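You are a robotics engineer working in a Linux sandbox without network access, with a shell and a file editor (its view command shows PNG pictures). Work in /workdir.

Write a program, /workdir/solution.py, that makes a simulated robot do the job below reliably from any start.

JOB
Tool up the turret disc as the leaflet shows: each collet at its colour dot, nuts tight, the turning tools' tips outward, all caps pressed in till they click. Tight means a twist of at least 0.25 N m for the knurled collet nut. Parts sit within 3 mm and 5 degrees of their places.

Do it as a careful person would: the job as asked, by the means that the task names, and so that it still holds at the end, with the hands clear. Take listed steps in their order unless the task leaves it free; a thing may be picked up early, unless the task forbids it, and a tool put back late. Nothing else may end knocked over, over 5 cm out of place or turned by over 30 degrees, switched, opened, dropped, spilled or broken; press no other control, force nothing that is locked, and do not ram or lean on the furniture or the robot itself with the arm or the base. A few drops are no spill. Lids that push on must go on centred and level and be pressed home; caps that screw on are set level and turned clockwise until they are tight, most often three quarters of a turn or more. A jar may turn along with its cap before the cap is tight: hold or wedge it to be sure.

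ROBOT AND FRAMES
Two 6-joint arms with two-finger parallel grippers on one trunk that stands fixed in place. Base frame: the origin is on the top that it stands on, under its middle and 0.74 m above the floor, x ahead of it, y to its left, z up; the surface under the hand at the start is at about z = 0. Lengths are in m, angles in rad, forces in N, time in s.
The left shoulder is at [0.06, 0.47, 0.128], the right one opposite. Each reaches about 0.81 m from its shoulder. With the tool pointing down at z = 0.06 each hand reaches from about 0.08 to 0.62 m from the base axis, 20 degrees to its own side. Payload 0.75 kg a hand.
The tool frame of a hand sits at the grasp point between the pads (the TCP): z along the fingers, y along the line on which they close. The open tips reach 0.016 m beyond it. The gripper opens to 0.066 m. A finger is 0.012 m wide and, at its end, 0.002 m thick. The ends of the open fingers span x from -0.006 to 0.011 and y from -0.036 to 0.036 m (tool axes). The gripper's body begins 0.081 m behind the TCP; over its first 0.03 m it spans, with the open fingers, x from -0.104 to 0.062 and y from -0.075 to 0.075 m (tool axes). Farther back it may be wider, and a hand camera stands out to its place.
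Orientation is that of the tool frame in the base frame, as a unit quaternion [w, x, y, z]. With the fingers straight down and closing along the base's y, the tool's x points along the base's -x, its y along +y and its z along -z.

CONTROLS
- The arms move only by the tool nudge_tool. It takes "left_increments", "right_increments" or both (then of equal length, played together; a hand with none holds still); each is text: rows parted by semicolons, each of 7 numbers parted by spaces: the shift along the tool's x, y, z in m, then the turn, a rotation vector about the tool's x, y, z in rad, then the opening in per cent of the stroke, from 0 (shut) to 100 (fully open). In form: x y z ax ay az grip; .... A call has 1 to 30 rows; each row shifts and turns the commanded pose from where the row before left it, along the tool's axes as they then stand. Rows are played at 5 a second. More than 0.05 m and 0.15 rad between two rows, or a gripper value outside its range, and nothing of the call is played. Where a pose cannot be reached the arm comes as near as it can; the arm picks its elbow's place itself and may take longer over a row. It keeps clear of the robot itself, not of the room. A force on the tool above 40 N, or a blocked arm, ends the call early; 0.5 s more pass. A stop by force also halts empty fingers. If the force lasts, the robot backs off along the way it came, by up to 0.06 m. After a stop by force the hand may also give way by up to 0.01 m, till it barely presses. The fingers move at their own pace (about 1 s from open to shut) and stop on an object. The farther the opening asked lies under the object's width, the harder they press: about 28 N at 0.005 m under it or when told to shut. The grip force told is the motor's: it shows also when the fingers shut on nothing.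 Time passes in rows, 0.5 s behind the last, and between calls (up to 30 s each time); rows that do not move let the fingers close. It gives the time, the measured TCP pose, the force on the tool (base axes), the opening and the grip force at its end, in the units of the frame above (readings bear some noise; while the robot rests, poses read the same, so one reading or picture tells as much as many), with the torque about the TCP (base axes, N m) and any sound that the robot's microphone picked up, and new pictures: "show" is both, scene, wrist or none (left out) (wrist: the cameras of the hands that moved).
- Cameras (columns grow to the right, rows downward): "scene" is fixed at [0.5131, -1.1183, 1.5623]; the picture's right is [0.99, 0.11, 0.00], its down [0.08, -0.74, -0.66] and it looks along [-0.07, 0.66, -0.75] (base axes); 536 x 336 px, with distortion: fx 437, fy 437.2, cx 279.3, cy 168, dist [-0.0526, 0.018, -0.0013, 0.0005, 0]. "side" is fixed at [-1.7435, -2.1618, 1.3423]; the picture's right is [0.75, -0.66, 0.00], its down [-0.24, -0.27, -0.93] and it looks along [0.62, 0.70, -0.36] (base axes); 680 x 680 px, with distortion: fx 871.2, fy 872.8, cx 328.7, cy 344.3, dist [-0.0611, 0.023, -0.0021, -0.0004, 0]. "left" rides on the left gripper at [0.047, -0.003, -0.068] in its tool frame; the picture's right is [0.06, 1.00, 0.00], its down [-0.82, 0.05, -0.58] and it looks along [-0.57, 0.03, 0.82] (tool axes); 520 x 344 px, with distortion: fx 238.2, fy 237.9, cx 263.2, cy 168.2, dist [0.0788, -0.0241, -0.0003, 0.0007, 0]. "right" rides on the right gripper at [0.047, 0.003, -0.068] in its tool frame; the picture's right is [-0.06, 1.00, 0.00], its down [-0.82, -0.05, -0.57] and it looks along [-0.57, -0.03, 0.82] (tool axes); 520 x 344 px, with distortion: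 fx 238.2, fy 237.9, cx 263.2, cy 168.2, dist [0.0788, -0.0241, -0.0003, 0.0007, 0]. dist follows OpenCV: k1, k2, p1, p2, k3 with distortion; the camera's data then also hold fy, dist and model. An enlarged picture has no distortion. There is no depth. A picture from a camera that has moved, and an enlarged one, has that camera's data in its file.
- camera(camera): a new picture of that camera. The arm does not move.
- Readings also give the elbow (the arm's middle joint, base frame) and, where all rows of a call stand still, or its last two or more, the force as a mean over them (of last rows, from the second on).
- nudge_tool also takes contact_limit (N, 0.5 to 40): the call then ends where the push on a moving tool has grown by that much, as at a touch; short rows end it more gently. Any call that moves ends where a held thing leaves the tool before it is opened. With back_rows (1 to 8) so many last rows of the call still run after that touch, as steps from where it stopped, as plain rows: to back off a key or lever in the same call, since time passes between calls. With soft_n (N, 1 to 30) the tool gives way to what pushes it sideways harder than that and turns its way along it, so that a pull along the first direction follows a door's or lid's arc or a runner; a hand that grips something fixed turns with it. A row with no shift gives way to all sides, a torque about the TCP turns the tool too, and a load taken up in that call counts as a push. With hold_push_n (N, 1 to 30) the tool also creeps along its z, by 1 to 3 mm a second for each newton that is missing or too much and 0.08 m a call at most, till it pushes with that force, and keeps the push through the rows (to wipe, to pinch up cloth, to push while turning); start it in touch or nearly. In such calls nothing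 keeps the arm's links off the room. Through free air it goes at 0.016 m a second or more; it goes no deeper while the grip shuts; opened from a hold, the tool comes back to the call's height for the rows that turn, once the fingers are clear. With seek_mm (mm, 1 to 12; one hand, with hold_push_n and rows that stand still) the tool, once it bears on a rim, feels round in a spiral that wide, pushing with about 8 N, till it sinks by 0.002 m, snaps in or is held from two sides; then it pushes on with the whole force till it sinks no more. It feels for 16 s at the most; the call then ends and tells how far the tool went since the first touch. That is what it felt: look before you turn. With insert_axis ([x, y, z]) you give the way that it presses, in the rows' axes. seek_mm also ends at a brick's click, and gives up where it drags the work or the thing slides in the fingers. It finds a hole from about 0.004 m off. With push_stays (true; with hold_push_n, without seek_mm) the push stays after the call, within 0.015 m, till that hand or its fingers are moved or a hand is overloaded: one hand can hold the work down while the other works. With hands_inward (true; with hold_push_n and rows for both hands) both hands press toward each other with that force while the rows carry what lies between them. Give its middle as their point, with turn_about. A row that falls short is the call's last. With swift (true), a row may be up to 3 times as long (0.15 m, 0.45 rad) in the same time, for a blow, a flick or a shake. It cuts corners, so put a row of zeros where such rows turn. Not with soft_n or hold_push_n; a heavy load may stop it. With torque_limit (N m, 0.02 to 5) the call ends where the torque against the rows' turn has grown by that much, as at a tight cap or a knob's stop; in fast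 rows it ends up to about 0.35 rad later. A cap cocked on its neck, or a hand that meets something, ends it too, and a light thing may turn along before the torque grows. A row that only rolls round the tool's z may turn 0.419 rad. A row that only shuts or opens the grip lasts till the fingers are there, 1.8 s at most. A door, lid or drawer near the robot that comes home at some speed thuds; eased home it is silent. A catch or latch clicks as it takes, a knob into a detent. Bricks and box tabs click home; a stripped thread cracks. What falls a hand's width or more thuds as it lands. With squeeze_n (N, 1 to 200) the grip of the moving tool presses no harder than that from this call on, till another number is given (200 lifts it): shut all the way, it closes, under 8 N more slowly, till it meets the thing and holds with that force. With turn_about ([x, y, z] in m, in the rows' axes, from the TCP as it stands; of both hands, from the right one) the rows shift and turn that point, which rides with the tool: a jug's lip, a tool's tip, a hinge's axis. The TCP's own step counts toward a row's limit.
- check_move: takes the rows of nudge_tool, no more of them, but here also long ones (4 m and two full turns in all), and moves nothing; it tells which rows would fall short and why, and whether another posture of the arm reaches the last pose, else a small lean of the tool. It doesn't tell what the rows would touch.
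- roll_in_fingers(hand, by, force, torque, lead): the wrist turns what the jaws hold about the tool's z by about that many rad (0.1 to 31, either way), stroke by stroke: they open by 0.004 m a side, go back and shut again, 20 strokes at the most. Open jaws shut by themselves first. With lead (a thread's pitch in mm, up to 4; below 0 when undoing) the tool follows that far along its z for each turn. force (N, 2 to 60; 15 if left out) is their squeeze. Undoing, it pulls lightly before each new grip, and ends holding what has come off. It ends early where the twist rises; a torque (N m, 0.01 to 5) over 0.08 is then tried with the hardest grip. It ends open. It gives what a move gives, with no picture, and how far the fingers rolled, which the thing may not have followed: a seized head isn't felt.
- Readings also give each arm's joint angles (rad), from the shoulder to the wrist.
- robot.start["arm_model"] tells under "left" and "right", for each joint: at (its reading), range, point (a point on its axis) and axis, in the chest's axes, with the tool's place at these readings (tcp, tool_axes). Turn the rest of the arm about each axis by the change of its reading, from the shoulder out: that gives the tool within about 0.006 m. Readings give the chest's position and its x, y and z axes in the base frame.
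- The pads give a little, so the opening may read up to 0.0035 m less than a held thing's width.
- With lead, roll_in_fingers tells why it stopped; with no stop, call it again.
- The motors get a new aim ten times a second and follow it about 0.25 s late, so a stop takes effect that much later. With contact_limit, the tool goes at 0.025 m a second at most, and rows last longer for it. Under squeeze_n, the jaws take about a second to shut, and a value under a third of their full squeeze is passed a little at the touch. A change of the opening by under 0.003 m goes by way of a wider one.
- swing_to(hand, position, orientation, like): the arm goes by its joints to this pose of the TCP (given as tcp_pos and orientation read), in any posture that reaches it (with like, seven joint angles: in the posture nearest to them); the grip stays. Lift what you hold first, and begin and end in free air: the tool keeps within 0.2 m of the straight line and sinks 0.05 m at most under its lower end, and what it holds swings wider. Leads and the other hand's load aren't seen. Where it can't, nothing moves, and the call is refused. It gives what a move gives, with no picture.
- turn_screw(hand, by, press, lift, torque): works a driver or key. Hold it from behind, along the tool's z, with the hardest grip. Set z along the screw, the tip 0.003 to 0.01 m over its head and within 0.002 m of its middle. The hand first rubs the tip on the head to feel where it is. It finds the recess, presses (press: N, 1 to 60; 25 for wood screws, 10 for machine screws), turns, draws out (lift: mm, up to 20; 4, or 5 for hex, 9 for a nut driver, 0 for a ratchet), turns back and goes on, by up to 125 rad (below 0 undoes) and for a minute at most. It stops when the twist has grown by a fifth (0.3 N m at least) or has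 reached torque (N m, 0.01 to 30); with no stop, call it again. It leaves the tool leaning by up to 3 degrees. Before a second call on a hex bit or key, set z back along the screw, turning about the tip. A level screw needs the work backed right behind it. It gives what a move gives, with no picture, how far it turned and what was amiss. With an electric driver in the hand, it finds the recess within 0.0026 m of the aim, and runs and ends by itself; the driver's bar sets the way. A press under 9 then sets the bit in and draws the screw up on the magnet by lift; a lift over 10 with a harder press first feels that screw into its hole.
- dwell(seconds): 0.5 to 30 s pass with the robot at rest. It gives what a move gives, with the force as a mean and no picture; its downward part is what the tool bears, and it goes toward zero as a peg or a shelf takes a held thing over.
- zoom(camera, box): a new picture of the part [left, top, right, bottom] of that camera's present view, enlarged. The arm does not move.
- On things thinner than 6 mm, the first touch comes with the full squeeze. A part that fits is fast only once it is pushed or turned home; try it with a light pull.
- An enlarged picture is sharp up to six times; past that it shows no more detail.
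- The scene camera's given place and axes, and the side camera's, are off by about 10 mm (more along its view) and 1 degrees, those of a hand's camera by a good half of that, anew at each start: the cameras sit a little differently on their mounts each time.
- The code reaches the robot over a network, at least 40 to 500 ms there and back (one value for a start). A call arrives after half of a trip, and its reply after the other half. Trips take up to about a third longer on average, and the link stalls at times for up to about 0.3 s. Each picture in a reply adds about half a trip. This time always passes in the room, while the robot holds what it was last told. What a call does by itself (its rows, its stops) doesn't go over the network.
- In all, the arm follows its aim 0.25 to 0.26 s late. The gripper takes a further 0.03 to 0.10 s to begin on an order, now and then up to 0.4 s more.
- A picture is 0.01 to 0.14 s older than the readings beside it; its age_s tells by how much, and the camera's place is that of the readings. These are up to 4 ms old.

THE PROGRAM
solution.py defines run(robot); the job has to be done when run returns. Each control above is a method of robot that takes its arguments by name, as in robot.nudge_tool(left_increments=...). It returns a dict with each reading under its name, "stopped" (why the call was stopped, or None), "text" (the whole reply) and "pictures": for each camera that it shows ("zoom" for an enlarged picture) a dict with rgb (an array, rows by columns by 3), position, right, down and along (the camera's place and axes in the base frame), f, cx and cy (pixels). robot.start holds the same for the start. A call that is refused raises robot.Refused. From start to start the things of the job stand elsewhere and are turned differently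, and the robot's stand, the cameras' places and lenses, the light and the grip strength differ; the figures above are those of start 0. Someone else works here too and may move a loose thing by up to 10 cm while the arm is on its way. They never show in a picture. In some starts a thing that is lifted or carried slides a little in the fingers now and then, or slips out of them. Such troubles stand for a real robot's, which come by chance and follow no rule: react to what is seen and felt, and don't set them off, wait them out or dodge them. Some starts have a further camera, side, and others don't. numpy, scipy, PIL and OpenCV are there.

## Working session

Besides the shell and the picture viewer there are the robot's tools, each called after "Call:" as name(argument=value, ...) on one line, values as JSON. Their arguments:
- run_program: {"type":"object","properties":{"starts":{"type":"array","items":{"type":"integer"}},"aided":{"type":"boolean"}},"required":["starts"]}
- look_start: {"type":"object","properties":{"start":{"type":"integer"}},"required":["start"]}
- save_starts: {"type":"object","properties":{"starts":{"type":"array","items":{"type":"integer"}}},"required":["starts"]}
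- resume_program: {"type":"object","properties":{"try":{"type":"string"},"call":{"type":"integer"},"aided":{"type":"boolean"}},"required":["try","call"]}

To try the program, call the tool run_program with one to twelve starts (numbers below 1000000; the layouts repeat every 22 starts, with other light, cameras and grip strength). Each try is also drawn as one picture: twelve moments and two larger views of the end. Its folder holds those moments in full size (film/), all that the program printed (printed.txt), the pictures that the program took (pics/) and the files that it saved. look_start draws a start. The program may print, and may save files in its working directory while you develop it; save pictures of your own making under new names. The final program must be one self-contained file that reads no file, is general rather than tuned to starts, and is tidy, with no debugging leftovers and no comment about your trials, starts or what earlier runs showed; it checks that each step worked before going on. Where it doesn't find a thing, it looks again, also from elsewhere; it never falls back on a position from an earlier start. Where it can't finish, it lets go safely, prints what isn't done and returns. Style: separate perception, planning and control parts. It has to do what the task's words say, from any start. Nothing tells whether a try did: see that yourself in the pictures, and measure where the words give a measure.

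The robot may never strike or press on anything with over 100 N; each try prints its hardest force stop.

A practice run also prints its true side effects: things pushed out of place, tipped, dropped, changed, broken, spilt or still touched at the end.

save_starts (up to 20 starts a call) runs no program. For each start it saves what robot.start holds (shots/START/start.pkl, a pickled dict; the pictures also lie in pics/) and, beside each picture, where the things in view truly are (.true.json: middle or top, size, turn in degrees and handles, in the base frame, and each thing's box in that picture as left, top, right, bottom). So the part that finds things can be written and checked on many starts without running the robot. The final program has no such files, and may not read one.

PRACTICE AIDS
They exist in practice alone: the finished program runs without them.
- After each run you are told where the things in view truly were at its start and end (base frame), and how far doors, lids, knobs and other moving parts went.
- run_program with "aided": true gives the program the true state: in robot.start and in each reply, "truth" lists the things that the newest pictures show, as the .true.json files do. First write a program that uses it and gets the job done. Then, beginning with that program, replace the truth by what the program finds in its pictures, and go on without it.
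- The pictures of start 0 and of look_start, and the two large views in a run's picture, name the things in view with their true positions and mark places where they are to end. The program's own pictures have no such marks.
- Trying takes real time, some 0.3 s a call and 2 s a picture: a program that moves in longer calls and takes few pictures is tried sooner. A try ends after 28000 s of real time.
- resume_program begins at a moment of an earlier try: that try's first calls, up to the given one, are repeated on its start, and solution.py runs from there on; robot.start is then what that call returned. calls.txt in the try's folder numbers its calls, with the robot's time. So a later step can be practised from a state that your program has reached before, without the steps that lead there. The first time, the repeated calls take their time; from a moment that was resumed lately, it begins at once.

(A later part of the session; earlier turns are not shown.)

Call:
run_program(starts=[155,156,157,158,159,160,161,162])

```text
start 155: the program ran to its end; ended at 2151 s after 1156 calls; force stops 0; side effects: none; picture: runs/040_start155/film.png
truly, at the start (base frame, m): collet holder middle [0.293, 0.531, 0.037], turned 135.0 degrees; red collet middle [0.31, -0.167, 0.038], turned -73.0 degrees; gold spot drill middle [0.366, -0.128, 0.037], turned -73.0 degrees; collet holder middle [0.092, 0.189, 0.037], turned -68.0 degrees; yellow collet middle [0.332, -0.239, 0.038], turned -73.0 degrees; black twist drill middle [0.381, -0.174, 0.042], turned -73.0 degrees; collet holder middle [0.498, 0.437, 0.037], turned 160.0 degrees; green collet middle [0.354, -0.311, 0.038], turned -73.0 degrees; silver reamer middle [0.395, -0.219, 0.041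], turned -73.0 degrees; turning holder middle [0.451, 0.201, 0.037], turned -72.0 degrees; black facing tool middle [0.401, -0.268, 0.039], turned -73.0 degrees; turning holder middle [0.184, 0.2, 0.037], turned 93.0 degrees; silver threading tool middle [0.416, -0.314, 0.039], turned -73.0 degrees; knurled collet nut middle [0.091, -0.08, 0.013], turned 152.0 degrees; knurled collet nut middle [0.037, -0.201, 0.013], turned 91.0 degrees; knurled collet nut middle [0.128, -0.256, 0.013], turned -170.0 degrees
truly, at the end (base frame, m): collet holder middle [0.198, -0.022, 0.065], turned -48.0 degrees; red collet middle [0.198, -0.022, 0.096], turned -18.0 degrees; gold spot drill middle [0.198, -0.022, 0.111], turned -19.0 degrees; collet holder middle [0.27, 0.152, 0.065], turned -93.0 degrees; yellow collet middle [0.342, -0.022, 0.096], turned -52.0 degrees; black twist drill middle [0.342, -0.022, 0.116], turned -27.0 degrees; collet holder middle [0.342, -0.022, 0.065], turned 133.0 degrees; green collet middle [0.27, 0.153, 0.096], turned -92.0 degrees; silver reamer middle [0.27, 0.153, 0.115], turned 31.0 degrees; turning holder middle [0.168, 0.05, 0.065], turned -90.0 degrees; black facing tool middle [0.16, 0.05, 0.113], turned -90.0 degrees; turning holder middle [0.372, 0.05, 0.065], turned 90.0 degrees; silver threading tool middle [0.38, 0.05, 0.113], turned 91.0 degrees; knurled collet nut middle [0.27, 0.152, 0.104], turned 129.0 degrees; knurled collet nut middle [0.342, -0.022, 0.104], turned -27.0 degrees; knurled collet nut middle [0.198, -0.022, 0.104], turned 156.0 degrees
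The disc is tooled up.
calls 1156 troubles 0 MB 298 real 1958

start 156: the program ran to its end; ended at 3634 s after 2005 calls; force stops 0; side effects: none; picture: runs/040_start156/film.png
truly, at the start (base frame, m): collet holder middle [0.551, 0.37, 0.037], turned -135.0 degrees; red collet middle [0.411, -0.119, 0.038], turned -72.0 degrees; gold spot drill middle [0.467, -0.078, 0.037], turned -72.0 degrees; collet holder middle [0.577, 0.532, 0.037], turned -146.0 degrees; yellow collet middle [0.434, -0.19, 0.038], turned -72.0 degrees; black twist drill middle [0.482, -0.124, 0.042], turned -72.0 degrees; collet holder middle [0.212, 0.186, 0.037], turned -2.0 degrees; green collet middle [0.457, -0.261, 0.038], turned -72.0 degrees; silver reamer middle [0.497, -0.17, 0.041], turned -72.0 degrees; turning holder middle [0.112, 0.249, 0.037], turned -118.0 degrees; black facing tool middle [0.503, -0.218, 0.039], turned -72.0 degrees; turning holder middle [0.247, 0.434, 0.023], turned -122.0 degrees; silver threading tool middle [0.519, -0.264, 0.039], turned -72.0 degrees; knurled collet nut middle [0.283, -0.006, 0.013], turned 79.0 degrees; knurled collet nut middle [0.223, -0.078, 0.013], turned 31.0 degrees; knurled collet nut middle [0.324, -0.26, 0.013], turned -10.0 degrees
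truly, at the end (base frame, m): collet holder middle [0.298, 0.078, 0.065], turned 132.0 degrees; red collet middle [0.298, 0.078, 0.096], turned -45.0 degrees; gold spot drill middle [0.298, 0.078, 0.111], turned 42.0 degrees; collet holder middle [0.442, 0.078, 0.065], turned 132.0 degrees; yellow collet middle [0.443, 0.078, 0.096], turned 12.0 degrees; black twist drill middle [0.442, 0.078, 0.116], turned -3.0 degrees; collet holder middle [0.37, 0.252, 0.065], turned -93.0 degrees; green collet middle [0.37, 0.252, 0.096], turned 14.0 degrees; silver reamer middle [0.37, 0.252, 0.115], turned -80.0 degrees; turning holder middle [0.472, 0.15, 0.065], turned -1.0 degrees; black facing tool middle [0.272, -0.175, 0.015], turned 120.0 degrees; turning holder middle [0.268, 0.15, 0.065], turned 90.0 degrees; silver threading tool middle [0.26, 0.15, 0.113], turned -90.0 degrees; knurled collet nut middle [0.37, 0.252, 0.104], turned 122.0 degrees; knurled collet nut middle [0.442, 0.078, 0.104], turned 65.0 degrees; knurled collet nut middle [0.298, 0.078, 0.104], turned -143.0 degrees
the blue cap at station 3: the fingers shut to 0 mm on the blue cap
the twist drill at station 4: the twist drill is not where it was seen
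the threading tool at station 5: no hand can get at the threading tool
Stopped: no threading tool was found
Not done: the threading tool at station 5
calls 2005 troubles 3 MB 340 real 3532

start 157: the program ran to its end; ended at 1919 s after 1216 calls; force stops 0; side effects: none; picture: runs/040_start157/film.png
truly, at the start (base frame, m): collet holder middle [0.481, 0.511, 0.037], turned -53.0 degrees; red collet middle [0.358, -0.136, 0.038], turned -85.0 degrees; gold spot drill middle [0.422, -0.109, 0.037], turned -85.0 degrees; collet holder middle [0.271, 0.349, 0.023], turned 96.0 degrees; yellow collet middle [0.364, -0.21, 0.038], turned -85.0 degrees; black twist drill middle [0.426, -0.157, 0.042], turned -85.0 degrees; collet holder middle [0.347, 0.536, 0.037], turned 22.0 degrees; green collet middle [0.37, -0.285, 0.038], turned -85.0 degrees; silver reamer middle [0.43, -0.205, 0.041], turned -85.0 degrees; turning holder middle [0.224, 0.221, 0.037], turned -36.0 degrees; black facing tool middle [0.425, -0.254, 0.039], turned -85.0 degrees; turning holder middle [0.608, 0.326, 0.037], turned 14.0 degrees; silver threading tool middle [0.429, -0.302, 0.039], turned -85.0 degrees; knurled collet nut middle [0.104, -0.032, 0.013], turned -40.0 degrees; knurled collet nut middle [0.248, -0.217, 0.013], turned 91.0 degrees; knurled collet nut middle [0.098, -0.297, 0.013], turned 165.0 degrees
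truly, at the end (base frame, m): collet holder middle [0.442, -0.022, 0.065], turned -47.0 degrees; red collet middle [0.298, -0.022, 0.096], turned -116.0 degrees; gold spot drill middle [0.298, -0.022, 0.111], turned -76.0 degrees; collet holder middle [0.298, -0.022, 0.065], turned 132.0 degrees; yellow collet middle [0.442, -0.023, 0.096], turned -47.0 degrees; black twist drill middle [0.442, -0.023, 0.116], turned 12.0 degrees; collet holder middle [0.37, 0.152, 0.065], turned -93.0 degrees; green collet middle [0.37, 0.153, 0.096], turned 57.0 degrees; silver reamer middle [0.37, 0.153, 0.115], turned 27.0 degrees; turning holder middle [0.472, 0.05, 0.065], turned -90.0 degrees; black facing tool middle [0.26, 0.05, 0.113], turned -90.0 degrees; turning holder middle [0.268, 0.05, 0.065], turned 0.0 degrees; silver threading tool middle [0.48, 0.05, 0.113], turned 90.0 degrees; knurled collet nut middle [0.37, 0.152, 0.104], turned -48.0 degrees; knurled collet nut middle [0.298, -0.022, 0.104], turned 92.0 degrees; knurled collet nut middle [0.442, -0.022, 0.104], turned -18.0 degrees
the blue cap at station 3: something keeps the left hand from the blue cap
The disc is tooled up.
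calls 1216 troubles 1 MB 293 real 1730

start 158: the program ran to its end; ended at 2072 s after 1256 calls; force stops 0; side effects: none; picture: runs/040_start158/film.png
truly, at the start (base frame, m): collet holder middle [0.213, 0.578, 0.037], turned 139.0 degrees; red collet middle [0.358, -0.083, 0.038], turned -99.0 degrees; gold spot drill middle [0.427, -0.073, 0.037], turned -99.0 degrees; collet holder middle [0.561, 0.367, 0.037], turned 66.0 degrees; yellow collet middle [0.346, -0.157, 0.038], turned -99.0 degrees; black twist drill middle [0.419, -0.121, 0.042], turned -99.0 degrees; collet holder middle [0.18, 0.227, 0.037], turned 45.0 degrees; green collet middle [0.334, -0.231, 0.038], turned -99.0 degrees; silver reamer middle [0.412, -0.168, 0.041], turned -99.0 degrees; turning holder middle [0.424, 0.543, 0.037], turned 37.0 degrees; black facing tool middle [0.395, -0.214, 0.039], turned -99.0 degrees; turning holder middle [0.478, 0.175, 0.037], turned -24.0 degrees; silver threading tool middle [0.388, -0.261, 0.039], turned -99.0 degrees; knurled collet nut middle [0.095, -0.085, 0.013], turned 25.0 degrees; knurled collet nut middle [0.231, -0.224, 0.013], turned -78.0 degrees; knurled collet nut middle [0.124, -0.214, 0.013], turned 70.0 degrees
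truly, at the end (base frame, m): collet holder middle [0.32, 0.202, 0.065], turned -2.0 degrees; red collet middle [0.248, 0.028, 0.096], turned -93.0 degrees; collet holder middle [0.392, 0.028, 0.065], turned 42.0 degrees; yellow collet middle [0.393, 0.027, 0.096], turned -48.0 degrees; black twist drill middle [0.393, 0.027, 0.116], turned -9.0 degrees; collet holder middle [0.248, 0.028, 0.065], turned -48.0 degrees; green collet middle [0.32, 0.202, 0.096], turned 178.0 degrees; silver reamer middle [0.32, 0.202, 0.115], turned 12.0 degrees; turning holder middle [0.422, 0.1, 0.065], turned 0.0 degrees; black facing tool middle [0.21, 0.1, 0.113], turned -90.0 degrees; turning holder middle [0.218, 0.1, 0.065], turned -90.0 degrees; silver threading tool middle [0.43, 0.1, 0.113], turned 90.0 degrees; knurled collet nut middle [0.32, 0.202, 0.104], turned 37.0 degrees; knurled collet nut middle [0.248, 0.028, 0.104], turned -41.0 degrees; knurled collet nut middle [0.392, 0.028, 0.104], turned -149.0 degrees; blue blanking cap middle [0.392, 0.172, 0.06], turned 57.0 degrees
the green collet at station 7: the green collet is not where it was seen
The disc is tooled up.
calls 1256 troubles 1 MB 350 real 1927

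start 159: the program ran to its end; ended at 2063 s after 1064 calls; force stops 5, the hardest at 40 N; side effects: none; picture: runs/040_start159/film.png
truly, at the start (base frame, m): collet holder middle [0.193, 0.138, 0.037], turned -5.0 degrees; red collet middle [0.375, -0.227, 0.038], turned -68.0 degrees; gold spot drill middle [0.428, -0.183, 0.037], turned -68.0 degrees; collet holder middle [0.564, 0.468, 0.037], turned 72.0 degrees; yellow collet middle [0.402, -0.296, 0.038], turned -68.0 degrees; black twist drill middle [0.446, -0.227, 0.042], turned -68.0 degrees; collet holder middle [0.552, 0.251, 0.037], turned -48.0 degrees; green collet middle [0.43, -0.366, 0.038], turned -68.0 degrees; silver reamer middle [0.464, -0.272, 0.041], turned -68.0 degrees; turning holder middle [0.303, 0.385, 0.037], turned -141.0 degrees; black facing tool middle [0.474, -0.32, 0.039], turned -68.0 degrees; turning holder middle [0.596, 0.337, 0.037], turned -15.0 degrees; silver threading tool middle [0.492, -0.364, 0.039], turned -68.0 degrees; knurled collet nut middle [0.277, -0.112, 0.013], turned 155.0 degrees; knurled collet nut middle [0.132, -0.173, 0.013], turned -121.0 degrees; knurled collet nut middle [0.265, -0.244, 0.013], turned -88.0 degrees
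truly, at the end (base frame, m): collet holder middle [0.443, -0.022, 0.072], turned -59.0 degrees; red collet middle [0.375, -0.227, 0.038], turned -68.0 degrees; gold spot drill middle [0.428, -0.183, 0.037], turned -68.0 degrees; collet holder middle [0.298, -0.022, 0.065], turned -135.0 degrees; yellow collet middle [0.402, -0.296, 0.038], turned -68.0 degrees; black twist drill middle [0.446, -0.227, 0.042], turned -68.0 degrees; collet holder middle [0.375, 0.481, 0.032], turned 101.0 degrees; green collet middle [0.43, -0.366, 0.038], turned -68.0 degrees; silver reamer middle [0.464, -0.272, 0.041], turned -68.0 degrees; turning holder middle [0.303, 0.385, 0.037], turned -141.0 degrees; black facing tool middle [0.474, -0.32, 0.039], turned -68.0 degrees; turning holder middle [0.596, 0.337, 0.037], turned -15.0 degrees; silver threading tool middle [0.492, -0.364, 0.039], turned -68.0 degrees; knurled collet nut middle [0.277, -0.112, 0.013], turned 155.0 degrees; knurled collet nut middle [0.132, -0.173, 0.013], turned -121.0 degrees; knurled collet nut middle [0.265, -0.244, 0.013], turned -88.0 degrees
the collet holder at station 4: the left arm was stopped on its way: stopped in row 2 (left hand): the force on the tool passed its limit at 40 N (the readings are from after the stop); the commanded pose is now the measured one
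the collet holder at station 4: the left arm was stopped on its way: stopped in row 2 (left hand): the force on the tool passed its limit at 40 N (the readings are from after the stop); the commanded pose is now the measured one
the collet holder at station 4: the collet holder slipped from the left hand
the collet holder at station 4: the right arm was stopped on its way: stopped in row 6 (right hand): the force on the tool passed its limit at 40 N (the readings are from after the stop); the commanded pose is now the measured one
the collet holder at station 4: the right arm was stopped on its way: stopped in row 6 (right hand): the force on the tool passed its limit at 40 N (the readings are from after the stop); the commanded pose is now the measured one
the collet holder at station 4: the right arm was stopped on its way: stopped in row 6 (right hand): the force on the tool passed its limit at 40 N (the readings are from after the stop); the commanded pose is now the measured one
Stopped: no collet holder was found
Not done: the collet holder at station 7; the turning holder at station 5; the turning holder at station 1; the red collet at station 2; the yellow collet at station 4; the green collet at station 7; the spot drill at station 2; the twist drill at station 4; the reamer at station 7; the nut at station 7; the nut at station 4; the nut at station 2; the facing tool at station 1; the threading tool at station 5
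calls 1064 troubles 6 MB 308 real 1685

start 160: the program ran to its end; ended at 2007 s after 1296 calls; force stops 3, the hardest at 40 N; side effects: none; picture: runs/040_start160/film.png
truly, at the start (base frame, m): collet holder middle [0.594, 0.277, 0.037], turned -58.0 degrees; red collet middle [0.461, -0.233, 0.038], turned -107.0 degrees; gold spot drill middle [0.53, -0.232, 0.037], turned -107.0 degrees; collet holder middle [0.165, 0.364, 0.037], turned 16.0 degrees; yellow collet middle [0.439, -0.304, 0.038], turned -107.0 degrees; black twist drill middle [0.516, -0.278, 0.042], turned -107.0 degrees; collet holder middle [0.536, 0.005, 0.037], turned -104.0 degrees; green collet middle [0.417, -0.376, 0.038], turned -107.0 degrees; silver reamer middle [0.502, -0.324, 0.041], turned -107.0 degrees; turning holder middle [0.245, 0.439, 0.037], turned -101.0 degrees; black facing tool middle [0.48, -0.367, 0.039], turned -107.0 degrees; turning holder middle [0.566, 0.401, 0.037], turned -96.0 degrees; silver threading tool middle [0.466, -0.413, 0.039], turned -107.0 degrees; knurled collet nut middle [0.239, -0.213, 0.013], turned 170.0 degrees; knurled collet nut middle [0.332, -0.315, 0.013], turned 9.0 degrees; knurled collet nut middle [0.071, -0.307, 0.013], turned -50.0 degrees
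truly, at the end (base frame, m): collet holder middle [0.298, -0.072, 0.065], turned -137.0 degrees; red collet middle [0.298, -0.072, 0.096], turned -72.0 degrees; gold spot drill middle [0.298, -0.072, 0.111], turned -79.0 degrees; collet holder middle [0.442, -0.072, 0.065], turned -137.0 degrees; yellow collet middle [0.443, -0.072, 0.096], turned -79.0 degrees; black twist drill middle [0.443, -0.072, 0.116], turned -17.0 degrees; collet holder middle [0.37, 0.102, 0.065], turned -3.0 degrees; green collet middle [0.37, 0.103, 0.096], turned 57.0 degrees; silver reamer middle [0.37, 0.103, 0.115], turned 28.0 degrees; turning holder middle [0.472, 0.0, 0.065], turned 0.0 degrees; black facing tool middle [0.26, 0.0, 0.113], turned -90.0 degrees; turning holder middle [0.268, 0.0, 0.065], turned -180.0 degrees; silver threading tool middle [0.48, 0.0, 0.113], turned 90.0 degrees; knurled collet nut middle [0.37, 0.102, 0.104], turned -105.0 degrees; knurled collet nut middle [0.442, -0.072, 0.104], turned 64.0 degrees; knurled collet nut middle [0.298, -0.072, 0.104], turned -68.0 degrees
the blue cap at station 8: the fingers shut to 0 mm on the blue cap
the collet holder at station 7: the left arm was stopped on its way: stopped in row 4 (left hand): the force on the tool passed its limit at 40 N (the readings are from after the stop); the commanded pose is now the measured one
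the collet holder at station 7: the left arm was stopped on its way: stopped in row 4 (left hand): the force on the tool passed its limit at 40 N (the readings are from after the stop); the commanded pose is now the measured one
The disc is tooled up.
calls 1296 troubles 3 MB 340 real 1801

start 161: the program ran to its end; ended at 2251 s after 1418 calls; force stops 0; side effects: none; picture: runs/040_start161/film.png
truly, at the start (base frame, m): collet holder middle [0.577, 0.451, 0.037], turned 7.0 degrees; red collet middle [0.419, -0.096, 0.038], turned -103.0 degrees; gold spot drill middle [0.488, -0.091, 0.037], turned -103.0 degrees; collet holder middle [0.551, 0.18, 0.037], turned -160.0 degrees; yellow collet middle [0.401, -0.169, 0.038], turned -103.0 degrees; black twist drill middle [0.477, -0.137, 0.042], turned -103.0 degrees; collet holder middle [0.51, 0.279, 0.037], turned 66.0 degrees; green collet middle [0.384, -0.242, 0.038], turned -103.0 degrees; silver reamer middle [0.466, -0.184, 0.041], turned -103.0 degrees; turning holder middle [0.141, 0.402, 0.048], turned 63.0 degrees; black facing tool middle [0.446, -0.229, 0.039], turned -103.0 degrees; turning holder middle [0.204, 0.537, 0.037], turned -121.0 degrees; silver threading tool middle [0.436, -0.276, 0.039], turned -103.0 degrees; knurled collet nut middle [0.413, -0.009, 0.013], turned -176.0 degrees; knurled collet nut middle [0.098, 0.015, 0.013], turned -167.0 degrees; knurled collet nut middle [0.296, -0.211, 0.013], turned 147.0 degrees
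truly, at the end (base frame, m): collet holder middle [0.298, 0.078, 0.065], turned -137.0 degrees; red collet middle [0.298, 0.078, 0.096], turned -75.0 degrees; gold spot drill middle [0.298, 0.078, 0.111], turned 12.0 degrees; collet holder middle [0.37, 0.252, 0.065], turned -93.0 degrees; yellow collet middle [0.442, 0.077, 0.096], turned -18.0 degrees; black twist drill middle [0.442, 0.077, 0.116], turned -6.0 degrees; collet holder middle [0.442, 0.078, 0.065], turned 42.0 degrees; green collet middle [0.37, 0.252, 0.096], turned 117.0 degrees; silver reamer middle [0.37, 0.252, 0.115], turned -128.0 degrees; turning holder middle [0.268, 0.15, 0.065], turned -90.0 degrees; black facing tool middle [0.259, 0.15, 0.113], turned -90.0 degrees; turning holder middle [0.472, 0.15, 0.065], turned -89.0 degrees; silver threading tool middle [0.48, 0.15, 0.113], turned 91.0 degrees; knurled collet nut middle [0.298, 0.078, 0.104], turned 138.0 degrees; knurled collet nut middle [0.37, 0.252, 0.104], turned 157.0 degrees; knurled collet nut middle [0.442, 0.078, 0.104], turned -96.0 degrees
the reamer at station 7: the reamer slipped from the right hand
The disc is tooled up.
calls 1418 troubles 1 MB 324 real 2177

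start 162: the program ran to its end; ended at 2340 s after 1508 calls; force stops 0; side effects: none; picture: runs/040_start162/film.png
truly, at the start (base frame, m): collet holder middle [0.554, 0.269, 0.037], turned -22.0 degrees; red collet middle [0.333, -0.114, 0.038], turned -56.0 degrees; gold spot drill middle [0.376, -0.06, 0.037], turned -56.0 degrees; collet holder middle [0.204, 0.163, 0.037], turned -120.0 degrees; yellow collet middle [0.375, -0.176, 0.038], turned -56.0 degrees; black twist drill middle [0.403, -0.1, 0.042], turned -56.0 degrees; collet holder middle [0.221, 0.261, 0.037], turned -35.0 degrees; green collet middle [0.417, -0.239, 0.038], turned -56.0 degrees; silver reamer middle [0.43, -0.14, 0.041], turned -56.0 degrees; turning holder middle [0.244, 0.447, 0.023], turned -47.0 degrees; black facing tool middle [0.449, -0.184, 0.039], turned -56.0 degrees; turning holder middle [0.584, 0.409, 0.037], turned 139.0 degrees; silver threading tool middle [0.476, -0.224, 0.039], turned -56.0 degrees; knurled collet nut middle [0.133, 0.014, 0.013], turned 140.0 degrees; knurled collet nut middle [0.215, -0.133, 0.013], turned 114.0 degrees; knurled collet nut middle [0.11, -0.124, 0.013], turned -137.0 degrees
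truly, at the end (base frame, m): collet holder middle [0.442, 0.078, 0.065], turned -48.0 degrees; red collet middle [0.298, 0.077, 0.096], turned -77.0 degrees; gold spot drill middle [0.298, 0.077, 0.111], turned -121.0 degrees; collet holder middle [0.37, 0.252, 0.065], turned -3.0 degrees; yellow collet middle [0.442, 0.078, 0.096], turned 25.0 degrees; black twist drill middle [0.442, 0.077, 0.116], turned -140.0 degrees; collet holder middle [0.298, 0.078, 0.065], turned -137.0 degrees; green collet middle [0.37, 0.252, 0.096], turned 118.0 degrees; silver reamer middle [0.371, 0.252, 0.115], turned -166.0 degrees; turning holder middle [0.268, 0.15, 0.065], turned -180.0 degrees; black facing tool middle [0.26, 0.15, 0.113], turned -91.0 degrees; turning holder middle [0.472, 0.15, 0.065], turned 180.0 degrees; silver threading tool middle [0.48, 0.15, 0.113], turned 89.0 degrees; knurled collet nut middle [0.37, 0.252, 0.104], turned 133.0 degrees; knurled collet nut middle [0.298, 0.078, 0.104], turned 116.0 degrees; knurled collet nut middle [0.442, 0.078, 0.104], turned -117.0 degrees
the blue cap at station 8: no hand can get at the blue cap
the blue cap at station 8: no hand can get at the blue cap
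the facing tool at station 1: no hand can get at the facing tool
the facing tool at station 1: the facing tool slipped from the right hand
The disc is tooled up.
calls 1508 troubles 4 MB 305 real 2269
```

```bash
cd /workdir && cp -r src tmp/src_ctx14 && wc -l runs/040_start15[69]/dev.txt && grep -n -i "facing\|threading" runs/040_start156/dev.txt | cut -c1-220 | head -60
```

```text
  273 runs/040_start156/dev.txt
  139 runs/040_start159/dev.txt
  412 total
249:[1253] == the facing tool at station 1 t=1881 real 1724
250:[1253] pick facing tool [ 499.4 -215.6   40.4] up 1.0 r p59 h49 w12 c3.5 o28
255:[1317] pick facing tool [ 513.8 -263.3   39.1] up 1.0 r p0 h54 w12 c0.0 o28
262:[1348] insert the facing tool at station 1 l p79 h36 w12 c4.0 o28
269:[1375] == the threading tool at station 5 t=2099 real 1986
271:[1666] TROUBLE no hand can get at the threading tool
```

```bash
cd /workdir && cat src/t_job.py && cat src/s_fitter.py
```

```text
# =============================================================================
# The job
# =============================================================================

class Job:
    ATTEMPTS = 16

    def __init__(self, crew):
        self.crew, self.world = crew, crew.world
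        self.chains = [arm.chain for arm in crew.arms]
        self.scout, self.handler = Scout(crew), Handler(crew)
        self.to_do = list(STEPS)
        self.holds = []   # what the hands are trying just now

    @staticmethod
    def source(arm):
        return InHand(arm.chain, arm.held.kind, arm.grasp._replace(frame=inverse(arm.grip)))

    def loose(self, kind):
        return [thing for thing in self.world.all_of(kind) if not thing.fitted]

    def fetch(self, step):
        """Pick up the part that can best be brought to the step's seat."""
        if not self.loose(step.kind):
            self.scout.hunt([step.kind] * (len(self.world.all_of(step.kind)) + 1), 4)
        if not self.loose(step.kind):
            raise GiveUp(f"no {step.kind.name} was found")
        thing, route = choose_part(self.world, self.chains, step, self.loose(step.kind))
        if route.cost == np.inf:
            raise Trouble(f"no hand can get at the {step.kind.name}", thing.middle)
        self.holds = [route.start]
        self.handler.pick(thing, route.start)

    def carry_on(self, fitter, arm):
        """Take the held part one leg further."""
        thing = arm.held
        route = Router(self.world, self.chains, fitter.step, thing).onward(self.source(arm))
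        self.holds = [hold for hold in (route.end, route.taker) if hold.chain]
        if route.way == "seat":
            fitter.insert(route.end)
        elif route.way == "air":
            self.handler.hand_over(route.end, route.taker)
        elif route.way:
            self.handler.set_down(route.end)
            if route.way == "anyhow" or not arm.sure:
                self.scout.look_again(thing.middle)
        else:
            raise Trouble(f"there is no way on for the {thing.kind.name}")

    def advance(self, step):
        """Do the next piece of a step's work; returns whether the step is done."""
        fitter = Fitter(self.crew, self.scout, self.handler, step)
        thing, arm = fitter.fitted(step.kind), next((arm for arm in self.crew.arms if arm.held), None)
        self.holds = []
        if thing and step.kind is NUT:
            fitter.tighten(thing)
        elif arm:
            self.carry_on(fitter, arm)
        elif not thing and not (step.kind in self.scout.missing(PARTS) and fitter.search_seat()):
            self.fetch(step)
        return thing is not None

    def recover(self, trouble):
        """Draw the hands clear, and look again where things may have changed."""
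        self.world.setbacks += [hold.tool for hold in self.holds]
        self.holds = []
        for arm in sorted(self.crew.arms, key=lambda arm: arm.held is not None):
            self.handler.draw_clear(arm)
        if trouble.spot is not None:
            self.scout.look_again(trouble.spot)

    def persist(self, what, attempt):
        """Repeat an attempt, recovering from what goes wrong, until it says that it is done."""
        self.world.setbacks, pending = [], None
        for _ in range(self.ATTEMPTS):
            try:
                if pending:
                    self.recover(pending)
                pending = None
                if attempt():
                    return
            except Trouble as trouble:
                print(f"{what}: {trouble}")
                pending = trouble
        raise GiveUp(f"too much went wrong with {what}")

    def work(self):
        self.persist("the survey", self.scout.survey)
        while self.to_do:
            self.persist(self.to_do[0], lambda: self.advance(self.to_do[0]))
            del self.to_do[0]

    def withdraw(self):
        """Put down whatever is held, and take the hands clear."""
        for arm in sorted(self.crew.arms, key=lambda arm: arm.held is None):
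            self.handler.draw_clear(arm)
            if arm.held:
                router, source = Router(self.world, self.chains, self.to_do[0], arm.held), self.source(arm)
                route = cheapest([router.aside([source]), router.anyhow(source)])
                if route.cost == np.inf:
                    raise Trouble(f"there is no safe place for the {arm.held.kind.name}")
                self.handler.set_down(route.end)
            self.crew.park(arm)
        return True


def run(robot):
    job = Job(Crew(robot))
    try:
        job.work()
    except (GiveUp, ArithmeticError, LookupError, ValueError) as reason:
        print(f"Stopped: {reason}")
    try:
        job.persist("clearing the hands", job.withdraw)
    except GiveUp as reason:
        print(f"Stopped: {reason}")
    print("Not done: " + "; ".join(map(str, job.to_do)) if job.to_do else "The disc is tooled up.")
# =============================================================================
# Control: seating the parts
# =============================================================================

class Fitter:
    """Does one step's work at the disc."""

    # Where each attempt aims, in millimetres off the seat as it is seen: along the fingers' width, and their stroke.
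    PROBES = [(0.3, 0), (0.3, 0), (-1, 0), (1.5, 0), (0.3, 0), (0.3, 1.3), (0.3, -1.3), (-2.3, 0), (2.6, 0)]
    GENTLE = 8
    CAP_PUSH = 28
    FLUSH = 4
    TIGHT = 0.33
    SEEN, LIKELY, SURE = 0.3, 0.27, 0.38

    def __init__(self, crew, scout, handler, step):
        self.crew, self.world, self.scout, self.handler, self.step = crew, crew.world, scout, handler, step
        self.disc = self.world.all_of(DISC)[0]
        self.place = self.disc.frame @ step.place
        self.mouth = -np.inf if step.over else self.place[2, 3] + step.entry * MM   # the part is hidden below this

    def fitted(self, kind):
        """The thing of a kind that is already fitted at this step's station, or None."""
        return next((thing for thing in self.world.all_of(kind)
                     if thing.fitted and np.linalg.norm((thing.frame - self.place)[:2, 3]) < 0.01), None)

    def sight_seat(self, arm):
        """The small motion from where the seat is held to be to where this hand sees it."""
        error = sight_fixed(self.world, arm.view(), self.disc, self.disc.frame, 8 * MM).frame @ inverse(self.disc.frame)
        if self.step.seat is not DISC:
            seat = self.fitted(self.step.seat)
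            view = arm.zoom(apply(seat.frame, seat.shape.corners[seat.shape.corners[:, 2] > 0.02]), 4)
            fit = sight_fixed(self.world, view, seat, error @ seat.frame, 3 * MM)
            if fit.support > self.SEEN:
                error = fit.frame @ inverse(seat.frame)
        return error

    def above(self, arm, target, height):
        """The tool's pose with the held part that many millimetres over the target."""
        return shift(z=height * MM) @ target @ inverse(arm.grip)

    def insert(self, hold):
        """Put the held part in its seat, unless it has moved so in the fingers that its way must be planned anew."""
        arm, step = self.crew.arm_for(hold), self.step
        thing, planned, hover = arm.held, arm.grip, step.entry + step.over + HOVER
        self.place = shift(z=(self.place - hold.frame)[2, 3]) @ hold.frame
        self.crew.go(arm, raised(arm.chain, self.above(arm, self.place, hover), RUN_UP))
        snaps = self.crew.link.snaps
        for probe in self.PROBES:
            self.handler.check_grip(arm)
            if thing.shape.moved(planned, arm.grip) > 7 * MM:
                return
            arm.move([self.above(arm, self.place, hover)], straight=True, speed=0.07)
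            if self.lower(arm, probe) or self.crew.link.snaps > snaps:
                break
            arm.relax()
            off_mouth = abs(self.height_of(thing.frame) - step.entry) > 4.5
            self.lift(arm, hover)
            if off_mouth and not step.kind.stands:
                self.gauge(arm)
                self.lift(arm, hover)
                planned = arm.grip
        else:
            raise Trouble(f"the {thing.kind.name} does not go in")
        if step.kind in CAPS:
            self.press(arm, snaps)
        arm.relax()
        reached = (thing.frame - self.place)[2, 3] / MM
        thing.frame = self.place
        self.handler.let_go(arm, hold.opening)
        if step.kind in CAPS:
            self.snap_in(arm, thing, snaps)
        elif self.inspect(arm, thing, step.proud, reached) > step.proud + self.FLUSH:
            raise Trouble(f"the {thing.kind.name} has not gone all the way in")
        thing.frame, thing.fitted = self.place, True

    def lift(self, arm, hover):
        """Draw the held part up out of the seat, to where a new attempt begins."""
        arm.glide(self.above(arm, self.place, max(hover - 14, self.height_of(arm.held.frame) + 8)), UP, step=0.014, give=0.03)
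        arm.move([raised(arm.chain, self.above(arm, self.place, hover), RUN_UP)], straight=True, speed=0.1)

    def gauge(self, arm):
        """Touch the rim of the seat with the held part's foot, to learn how far it has slid in the fingers."""
        rim, reach = shift(*arm.tool[:3, 1] * 5 * MM) @ self.place, slide_range(arm.held.shape) / MM
        arm.move([self.above(arm, rim, self.step.entry + reach + 6)], straight=True, speed=0.07)
        if not arm.glide(self.above(arm, rim, self.step.entry - reach), -UP, arm.grip[:3, 3], 5 * MM, 4 * MM):
            arm.grip = arm.grip @ shift(z=(self.step.entry - self.height_of(arm.held.frame)) * MM)
            arm.held.frame = arm.tool @ arm.grip

    def lower(self, arm, probe):
        """Let the held part down into its seat, aiming off by the probe; whether it went in."""
        step, foot, across = self.step, arm.grip[:3, 3], arm.tool[:3, 1]
        target = shift(*(probe[0] * np.cross(across, UP) + probe[1] * across) * MM) @ self.sight_seat(arm) @ self.place
        if step.over and not arm.glide(self.above(arm, target, step.entry + 14), -UP, foot, 7 * MM):
            return False
        arm.glide(self.above(arm, target, step.entry + 2), -UP, foot, 4 * MM)
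        return np.linalg.norm((arm.held.frame - target)[:2, 3]) < 1.8 * MM and self.sink(arm, target)

    def sink(self, arm, target):
        """Go down till the held part is home, resists, or is pushed aside; whether it is well inside its seat."""
        step, limit = self.step, np.clip(arm.force[2], 0, 8) + self.GENTLE
        for count in range(16):
            offset = (arm.held.frame - target)[:3, 3] / MM
            height, astray = offset[2], np.linalg.norm(offset[:2]) > 3
            if height < step.proud + 1 or astray or arm.force[2] > limit or arm.held_back(-UP, 6 * MM):
                break
            stride = min(4 if height > step.entry - 4 else 8, height - step.proud + 1)
            if not arm.nudge(-np.r_[offset[:2] * (count == 0), stride] * MM):
                return False
        inside = step.entry - 2.5 if step.kind in CAPS else max(step.proud + 2.5, (0.6 if arm.sure else 0.3) * step.entry)
        return not astray and height < inside

    def press(self, arm, snaps):
        """Push straight down, harder and harder, until there is a click."""
        for _ in range(9):
            if self.crew.link.snaps > snaps or arm.force[2] > self.CAP_PUSH or not arm.nudge(-UP * 5 * MM):
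                break

    def snap_in(self, arm, thing, snaps):
        """Press on a cap with shut fingers until it has clicked."""
        for _ in range(3):
            if self.crew.link.snaps > snaps:
                return
            start, axes = arm.tool, arm.tool[:3, :3]
            self.inspect(arm, thing, self.step.proud, self.step.entry)
            self.crew.go(arm, start)
            tips = finger_shape(0).corners @ axes.T
            lowest = tips[tips[:, 2] < tips[:, 2].min() + 2 * MM].mean(axis=0)
            tool = pose(apply(thing.frame, (0, 0, thing.shape.bounds[1, 2])) - lowest, axes)
            arm.set_opening(0)
            arm.move([shift(z=0.02) @ tool], straight=True, speed=0.1)
            arm.glide(tool, -UP, step=5 * MM)
            self.press(arm, snaps)
            arm.glide(shift(z=0.03) @ tool, UP, step=0.016, give=0.02)
            arm.opening = arm.STROKE
            arm.move([tool @ shift(z=-BACK_OFF)], straight=True, speed=0.1)
        if self.crew.link.snaps == snaps:
            raise Trouble(f"the {thing.kind.name} does not click in")

    def inspect(self, arm, thing, expected, highest):
        """Look that the part stands on its seat's axis; returns how many millimetres it is above its place."""
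        guesses = [shift(z=height * MM) @ self.place for height in (expected, *np.arange(0, highest + 3, 4))]
        guesses += [self.place @ turn(UP, angle * DEG) for angle in (90, 180, 270) if thing.kind.symmetry == 1]
        view = arm.zoom(np.vstack([apply(frame, thing.shape.corners * (1.3, 1.3, 1)) for frame in guesses]), 4)
        score, frame = sight_seated(self.world, [view], thing, guesses, self.mouth)
        if score < self.SURE or abs(self.height_of(frame) - expected) > self.FLUSH:
            score, frame = max((score, frame), self.look_round(thing, guesses), key=lambda seen: seen[0])
        if score < self.LIKELY:
            thing.fitted = False
            raise Trouble(f"the {thing.kind.name} is not in its seat", thing.middle)
        thing.frame = frame
        if not self.faces_right(frame):
            raise Trouble(f"the {thing.kind.name} does not point outward")
        return self.height_of(frame)

    def faces_right(self, frame):
        return self.step.kind.symmetry != 1 or frame[:3, 0] @ self.place[:3, 0] > 0.9

    def look_round(self, thing, guesses):
        views = self.scout.close_ups([apply(self.place, thing.shape.middle)], 0.045, thing)
        return sight_seated(self.world, views, thing, guesses, self.mouth)

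    def search_seat(self):
        """Look whether a part that was lost sight of has got into this seat; returns whether it is home there."""
        step, thing = self.step, Thing(self.step.kind, self.place)
        score, thing.frame = self.look_round(thing, [shift(z=z * MM) @ self.place for z in np.arange(step.proud, step.entry, 4)])
        if score > self.SURE:
            self.world.things.append(thing)
            if step.kind not in CAPS and self.height_of(thing.frame) < step.proud + self.FLUSH:
                thing.frame, thing.fitted = self.place, True
        return thing.fitted

    def height_of(self, frame):
        middle = self.step.kind.shape.middle
        return (apply(frame, middle) - apply(self.place, middle))[2] / MM

    def tighten(self, nut):
        """Screw a nut down, stroke by stroke, until it is tight."""
        chain, tools = plan_stroke([arm.chain for arm in self.crew.arms], Obstacles(self.world.bodies(nut)), self.place)
        if chain is None:
            raise Trouble("no hand gets at the nut")
        arm = next(arm for arm in self.crew.arms if arm.chain is chain)
        self.crew.go(arm, tools[0] @ shift(z=-BACK_OFF))
        height = np.clip(self.inspect(arm, nut, self.step.proud, self.step.proud), 0, self.step.proud)
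        arm.opening = NUT_OPENING
        self.crew.go(arm, shift(z=height * MM) @ tools[0] @ shift(z=-BACK_OFF))
        self.handler.reach(arm, nut, shift(z=height * MM) @ tools[0])
        turns, friction = (len(tools) - 1) * STROKE_STEP / (2 * math.pi), [0.1]
        for _ in range(math.ceil(5.5 / turns)):
            self.handler.shut(arm, nut, NUT.bands[0].width)
            height = max(0.0, height - NUT_LEAD * turns)
            stroke = stroke_from(arm.tool, shift(z=(height - 2) * MM) @ tools)
            resists = arm.move(stroke, straight=True, near=True, torque_limit=0.3)["stopped"]
            friction += [] if resists else [arm.torque[2]]
            arm.set_opening(NUT_OPENING)
            arm.move(stroke_from(arm.tool, shift(z=height * MM) @ tools[::-1]), straight=True)
            if resists and self.wrench(arm, nut, np.median(friction)):
                break
        else:
            raise Trouble("the nut does not come tight")
        arm.relax()
        self.handler.let_go(arm, NUT_OPENING)
        if self.inspect(arm, nut, 0, self.step.proud) > self.FLUSH:
            raise Trouble("the nut binds before it is down")
        nut.frame = self.place

    def wrench(self, arm, nut, friction):
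        """Twist the nut on by small steps; whether it holds against the twist that makes it tight."""
        self.handler.shut(arm, nut, NUT.bands[0].width)
        axis, most = shift(*apply(arm.tool, PAD[:3, 3])), 0.0
        for _ in range(12):
            arm.steer(axis @ turn(UP, -0.04) @ inverse(axis))
            most = max(most, arm.torque[2] - friction)
            if most > self.TIGHT + 0.07:
                break
        return most > self.TIGHT
```

```bash
cd /workdir && sed -n 245,273p runs/040_start156/dev.txt | cut -c1-260; echo; cat runs/040_start159/dev.txt | cut -c1-220 | sed -n 40,139p
```

```text
[1242]      stopped in row 11 (left hand): the torque grew by the amount asked; th
[1242]   stroke -53 tz -0.09 [ 0.2 -0.8  1. ] gap 40.0 [295.4  79.6 115.6]
[1247]   wrench True friction 0.09 -0.02 0.27 0.53
[1253]  done 0.65 [-0.7  0.1  1.6] tilt 0.5
[1253] == the facing tool at station 1 t=1881 real 1724
[1253] pick facing tool [ 499.4 -215.6   40.4] up 1.0 r p59 h49 w12 c3.5 o28
[1257]  pre 0.71 [ 1.9 -1.3 -0.2]
[1264]  grabbed gap 11.4 [-0.3 -0.4  0.3 -0.   0.2 -0.3]
[1268] set down [ 295.1 -159.7    5.2] up 0.5 r p60 h49 w12 c0.0 o28
[1271]  held 0.66 [-1.1 -0.2  2.5] [-0.3  1.9  0. ]
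[1317] pick facing tool [ 513.8 -263.3   39.1] up 1.0 r p0 h54 w12 c0.0 o28
[1320]  pre 0.47 [-0.1  0.1 -0. ]
[1328]  grabbed gap 11.4 [ 0.4  0.5 -0.5 -0.3 -0.9  0.1]
[1333] hand over [340.   86.  195.1] r p0 h54 w12 c0.4 o24 | l p80 h36 w12 c0.4 o24
[1335]  held 0.50 [-1.4 -0.4  2. ] [ 0.2 -0.6 -0. ]
[1337]  offer 0.65/181 [-1.4 -1.   0.6]
[1343]  grabbed gap 11.0 [-0.3 -0.  -0.5 -0.3 -0.2 -0.1]
[1348] insert the facing tool at station 1 l p79 h36 w12 c4.0 o28
[1351]  held 0.40 [ 0.3  0.1 -0.3] [-0.1 -0.4  0.2]
[1353]  seat disc 0.61/95 [-0.4 -1.6  0.2]
[1354]  seat turning holder 0.60/63 [-0.9  0.7  0.2]
[1364]  lower True (0.3, 0) -1.2,-0.3,44 -0.7,0.6,39 1.1,0.6,35 1.1,-0.1,32 0.9,0.3,27 0.9,0.4,24 -0.6,0.1,21 -0.5,-0.0,17 -1.0,-0.1,9 -0.9,0.1,1
[1370]  done 0.23 [-0.2 -0.4  0.8] tilt 0.5
[1375]  done 0.37 [ 0.  -0.   0.3] tilt 0.4
[1375] == the threading tool at station 5 t=2099 real 1986
[1379]  done 0.11 [-0.3  0.5 -3.2] tilt 0.5
[1666] TROUBLE no hand can get at the threading tool
[1710]  done 0.11 [ 0.1 -0.3 -3.3] tilt 0.7
[2003] == clearing the hands t=3620 real 3524

[293]  held 0.67 [0.  0.4 0. ] [-0.3  0.  -0. ]
[295]  seat disc 0.65/217 [1.1 0.1 0.3]
[303]  lower False (0.3, 0) 0.2,-0.6,30 0.6,-0.9,25 0.2,-0.5,21 -0.2,-0.5,17 0.1,-0.2,13 0.8,-0.0,10(6N) 0.7,0.1,10(14N)
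[309]  held 0.68 [ 0.   0.4 -0. ] [-0.3  0.  -0. ]
[311]  seat disc 0.62/228 [1.1 0.2 0.2]
[320]  lower True (-1, 0) -0.3,-0.7,29 -2.1,-0.4,24 -1.3,-0.3,21 -1.4,-0.1,17 0.1,-0.5,13 -0.8,-0.0,9 -0.8,0.1,4 -0.7,0.2,1
[322]     snap 
[328] == the collet holder at station 4 t=617 real 546
[328] pick collet holder [551.3 246.2  36.9] up 1.0 l p-29 h40 w46 c0.3 o62
[330]  pre 0.56 [ 3.9 -0.8 -0.1]
[336]  grabbed gap 45.6 [-2.4  0.2  0.1  0.2 -0.2  0.4]
[341] insert the collet holder at station 4 l p-30 h41 w46 c1.8 o62
[343]  held 0.43 [-0.2  0.2 -3.1] [ 0.1  0.9 -0.4]
[345]  seat disc 0.77/55 [ 0.9 -0.5  1. ]
[350]  lower False (0.3, 0) -2.6,2.9,42 1.1,0.5,37 4.1,-0.0,38 1.2,0.2,30 1.6,0.1,30(6N)
[356]  held 0.42 [ 0.1  0.2 -0. ] [ 0.   1.1 -0.5]
[358]  seat disc 0.70/66 [-0.6  0.3 -0.1]
[375]  lower False (0.3, 0) -1.0,0.1,45 0.6,-0.1,46 1.0,-0.2,44 0.0,0.2,39 1.3,0.1,39 0.7,0.4,36 1.0,0.6,35 0.1,0.8,32 1.5,0.7,33 1.4,0.5,29 1.5,0.3,27 2.0,0.5,24 2.5,0.6,17 3.0,0.4,7 3.9,0.8,1
[383]  held 0.44 [-0.8  0.2  3.2] [ 0.1 -1.1 -0.4]
[385]  seat disc 0.71/56 [ 0.2 -0.1  0.5]
[400]  lower False (-1, 0) -1.6,-0.2,52 -0.1,0.7,51 -1.6,0.9,45 -0.2,1.0,45 -1.2,1.6,40 -0.4,1.3,36 -0.9,0.2,33 0.5,-0.0,30 0.4,0.3,26 1.0,0.2,18 1.3,0.3,12 1.5,0.4,2 2.1,0.4,1
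[408]  held 0.45 [-1.7  0.3  4.9] [-0.  -1.7 -0.4]
[410]  held 0.45 [-1.7  0.2  4.9] [ 0.  -1.6 -0.4]
[413]  seat disc 0.77/59 [ 0.3 -0.3  0.8]
[421]  lower False (1.5, 0) -0.1,1.5,46 0.8,1.1,42 1.8,0.7,37 4.2,-0.2,37 2.5,-0.3,31(4N) 3.1,-0.2,31(6N) 4.1,-0.1,31 5.0,0.1,31(8N)
[427]  held 0.45 [-0.6  0.3  0.3] [ 0.2 -3.8 -0.4]
[427] insert the collet holder at station 4 l p-25 h44 w46 c3.0 o62
[429]  held 0.45 [ 0.1  0.3 -0.1] [ 0.2 -0.1 -0.2]
[431]  seat disc 0.67/70 [-0.2  0.4  0.4]
[446]  lower False (0.3, 0) -1.1,0.7,45 -0.1,0.7,45 1.9,0.3,45 -1.0,0.2,36 -0.9,0.0,36 -0.4,-0.1,36 1.3,-0.5,37 2.9,-0.8,36 1.3,-0.1,29 1.1,-0.0,24 1.1,-0.0,19 2.2,0.1,16 2.8,0.1,12(4N) 3.3,0.2,6(4N)
[453]  held 0.46 [-1.5  0.3  3.9] [ 0.1 -0.9 -0.3]
[454]      stopped in row 2 (left hand): the force on the tool passed its limit a
[454] TROUBLE the left arm was stopped on its way: stopped in row 2 (left hand): the force on the tool passed its limit at 40 N (the readings are from after the stop); the commanded pose is now the measured one
[472] insert the collet holder at station 4 l p-25 h44 w46 c5.1 o62
[475]  held 0.47 [-1.7  0.3  7.8] [ 0.2 -1.3 -0.2]
[476]      stopped in row 2 (left hand): the force on the tool passed its limit a
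[476] TROUBLE the left arm was stopped on its way: stopped in row 2 (left hand): the force on the tool passed its limit at 40 N (the readings are from after the stop); the commanded pose is now the measured one
[494] set down [340. 660.   0.] up 1.0 l p-25 h44 w46 c0.2 o62
[496]     thud stopped in row 11 (left hand): the held thing left the tool; the comma
[496] TROUBLE the collet holder slipped from the left hand
[520]  done 0.17 [ 0.4 -0.1 -4. ] tilt 0.2
[520] pick collet holder [193.3 137.4  37.5] up 1.0 r p29 h57 w32 c0.6 o48
[523]  pre 0.75 [-0.5 -0.7 -0.4]
[530]  grabbed gap 31.0 [ 2.1 -0.6  0.2  0.4  0.1 -0.1]
[536] insert the collet holder at station 4 r p30 h58 w32 c0.9 o48
[537]      stopped in row 6 (right hand): the force on the tool passed its limit 
[537] TROUBLE the right arm was stopped on its way: stopped in row 6 (right hand): the force on the tool passed its limit at 40 N (the readings are from after the stop); the commanded pose is now the measured one
[538]      stopped in row 6 (right hand): the force on the tool passed its limit 
[538] TROUBLE the right arm was stopped on its way: stopped in row 6 (right hand): the force on the tool passed its limit at 40 N (the readings are from after the stop); the commanded pose is now the measured one
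[539]      stopped in row 6 (right hand): the force on the tool passed its limit 
[539] TROUBLE the right arm was stopped on its way: stopped in row 6 (right hand): the force on the tool passed its limit at 40 N (the readings are from after the stop); the commanded pose is now the measured one
[561] insert the collet holder at station 4 r p30 h58 w32 c2.9 o48
[565]  held 0.43 [-0.4  0.1  1.7] [-0.2  3.1  0.2]
[567]  seat disc 0.66/225 [-0.3  0.6  0.2]
[577]  lower False (0.3, 0) -0.2,1.6,51 0.1,1.2,47 0.2,1.2,42 -0.4,-0.1,38 0.8,0.5,32 0.3,-0.6,30 -0.3,0.2,27 -0.6,0.5,19 -0.8,0.6,11 -3.0,0.3,7(5N)
[585]  held 0.39 [-1.2  0.   5.5] [0.3 0.8 0.1]
[587]  held 0.40 [-1.9  0.1  5.2] [ 0.2 -0.5  0.1]
[588] insert the collet holder at station 4 r p27 h65 w32 c3.0 o48
[590]  held 0.42 [1.9 0.1 0.5] [0.1 3.1 0.1]
[592]  seat disc 0.66/234 [0.  0.7 0.8]
[600]  lower False (0.3, 0) 0.8,0.8,48 -0.3,-1.1,48 0.2,-1.3,43 2.2,-0.2,35 1.1,2.2,35 -0.3,1.1,32 -1.5,-0.3,31 -3.6,-1.9,31
[606]  held 0.39 [ 0.3  0.1 -0.1] [0.1 0.4 0. ]
[608]  seat disc 0.68/240 [-0.   0.7  0.1]
[621]  lower False (0.3, 0) 0.1,0.8,50 0.1,1.1,46 -1.1,0.4,44 -0.6,0.6,39 -0.6,0.7,36 0.6,-0.4,32 0.3,-0.4,31 0.1,0.6,25 0.2,0.5,18 0.1,0.4,10 -1.9,0.2,8(6N) -3.3,0.2,7(14N)
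[628]  held 0.36 [-0.8  0.1  5.8] [ 0.1  3.2 -0.1]
[630]  held 0.36 [-0.7  0.1  5.8] [ 0.1  3.4 -0.1]
[631] insert the collet holder at station 4 r p20 h69 w32 c6.2 o48
[633]  held 0.36 [-0.3  0.1  0.2] [ 0.  -0.2  0. ]
[635]  seat disc 0.67/255 [-0.7 -0.3  0.1]
[646]  lower False (0.3, 0) -0.8,-0.7,52 -0.2,-0.1,44 0.4,1.4,38 -1.0,0.7,36 0.4,0.2,32 -1.0,0.0,29 -0.7,0.2,25 -0.2,-0.3,18 -0.9,-0.2,13 -2.5,-0.2,8(6N) -3.6,-0.4,7(13N)
[652]  held 0.38 [-0.4  0.1  0.7] [0.1 0.3 0.1]
[654]  seat disc 0.65/261 [ 0.4  0.1 -0.3]
[665]  lower False (0.3, 0) 2.5,-0.1,39 1.6,-0.7,38 0.2,-2.0,37 0.2,0.0,31 0.1,0.0,27 0.2,-0.3,21 0.3,-0.0,12 -1.4,-0.1,7 -2.4,-0.2,7(6N) -3.2,-0.5,7(11N)
[671]  held 0.36 [ 0.3  0.1 -0.6] [0.1 0.1 0.1]
[673]  seat disc 0.68/280 [-0.1  0.4  0. ]
[685]  lower True (-1, 0) -0.2,0.2,40 -1.1,-0.3,39 -1.4,-0.5,35 -1.2,-0.3,33 -0.4,0.2,28 -1.1,0.1,26 -0.5,-0.0,17 -1.0,-0.0,11 -2.0,0.0,8(6N) -2.8,-0.2,7(10N)
[692]  done 0.31 [-0.   0.1  0.2] tilt 0.6
[697]  done 0.28 [ 0.3  0.2 -0.2] tilt 0.8
[697] == the collet holder at station 2 t=1176 real 1015
[701]  done 0.16 [ 0.1 -0.2 -4.1] tilt 0.1
[701] pick collet holder [566.  464.3  38.5] up 1.0 l p25 h38 w46 c0.2 o62
[704]  pre 0.74 [ 0.4 -1.5 -0.1]
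[710]  grabbed gap 45.6 [-0.1 -0.8  0.5  0.2  0.1  0.3]
[715] insert the collet holder at station 2 l p25 h37 w46 c1.1 o62
[718]  held 0.64 [ 0.2  0.3 -0.3] [0.2 0.2 0.3]
[720]  seat disc 0.83/131 [ 0.2  1.1 -0.2]
[729]  lower False (0.3, 0) -0.1,-0.7,50 0.3,1.4,42 0.0,0.7,42 0.5,0.2,39 0.9,0.1,35 1.1,0.1,33 0.8,-0.7,30 0.6,-0.4,29(7N) 0.2,-0.4,29(13N)
[734]  held 0.63 [-0.   0.3 -0.1] [ 0.1 -0.5  0.2]
[736]  seat disc 0.83/138 [0.3 0.7 0.1]
[746]  lower False (0.3, 0) 1.7,-1.0,50 -1.1,0.4,47 -1.8,-0.7,45 -1.0,-1.3,42 0.1,-0.4,37 0.2,-0.2,34 0.5,-0.3,30 0.7,-0.5,29 0.7,-0.5,29(8N)
[751]  held 0.63 [-0.   0.3  0. ] [ 0.  -0.   0.2]
[753]  seat disc 0.82/137 [ 0.2  0.7 -0.4]
[763]  lower False (-1, 0) -0.9,-0.5,48 -0.7,-0.7,45 -0.6,-0.8,42 -1.3,-0.5,38 -1.5,-1.6,36 -1.0,-0.1,32 -0.1,-1.1,31 0.1,-1.3,31(8N)
[768]  held 0.63 [-0.   0.3  0. ] [0.1 0.  0.2]
[770]  seat disc 0.83/139 [ 0.1  0.9 -0.4]
[784]  lower True (1.5, 0) 2.4,-0.3,47 1.8,-0.4,44 0.9,-1.4,40 1.3,0.3,35 1.1,-0.2,34 0.9,0.1,31 1.0,0.3,28 1.1,-0.2,19 0.8,-0.3,11 0.8,-0.3,6 0.5,-0.4,0(5N)
[791]  done 0.60 [-0.3  0.4 -0.8] tilt 0.4
[791] == the collet holder at station 7 t=1294 real 1102
[796]  done 0.17 [ 0.2 -0.2 -3. ] tilt 0.2
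[1063] == clearing the hands t=2054 real 1680
```

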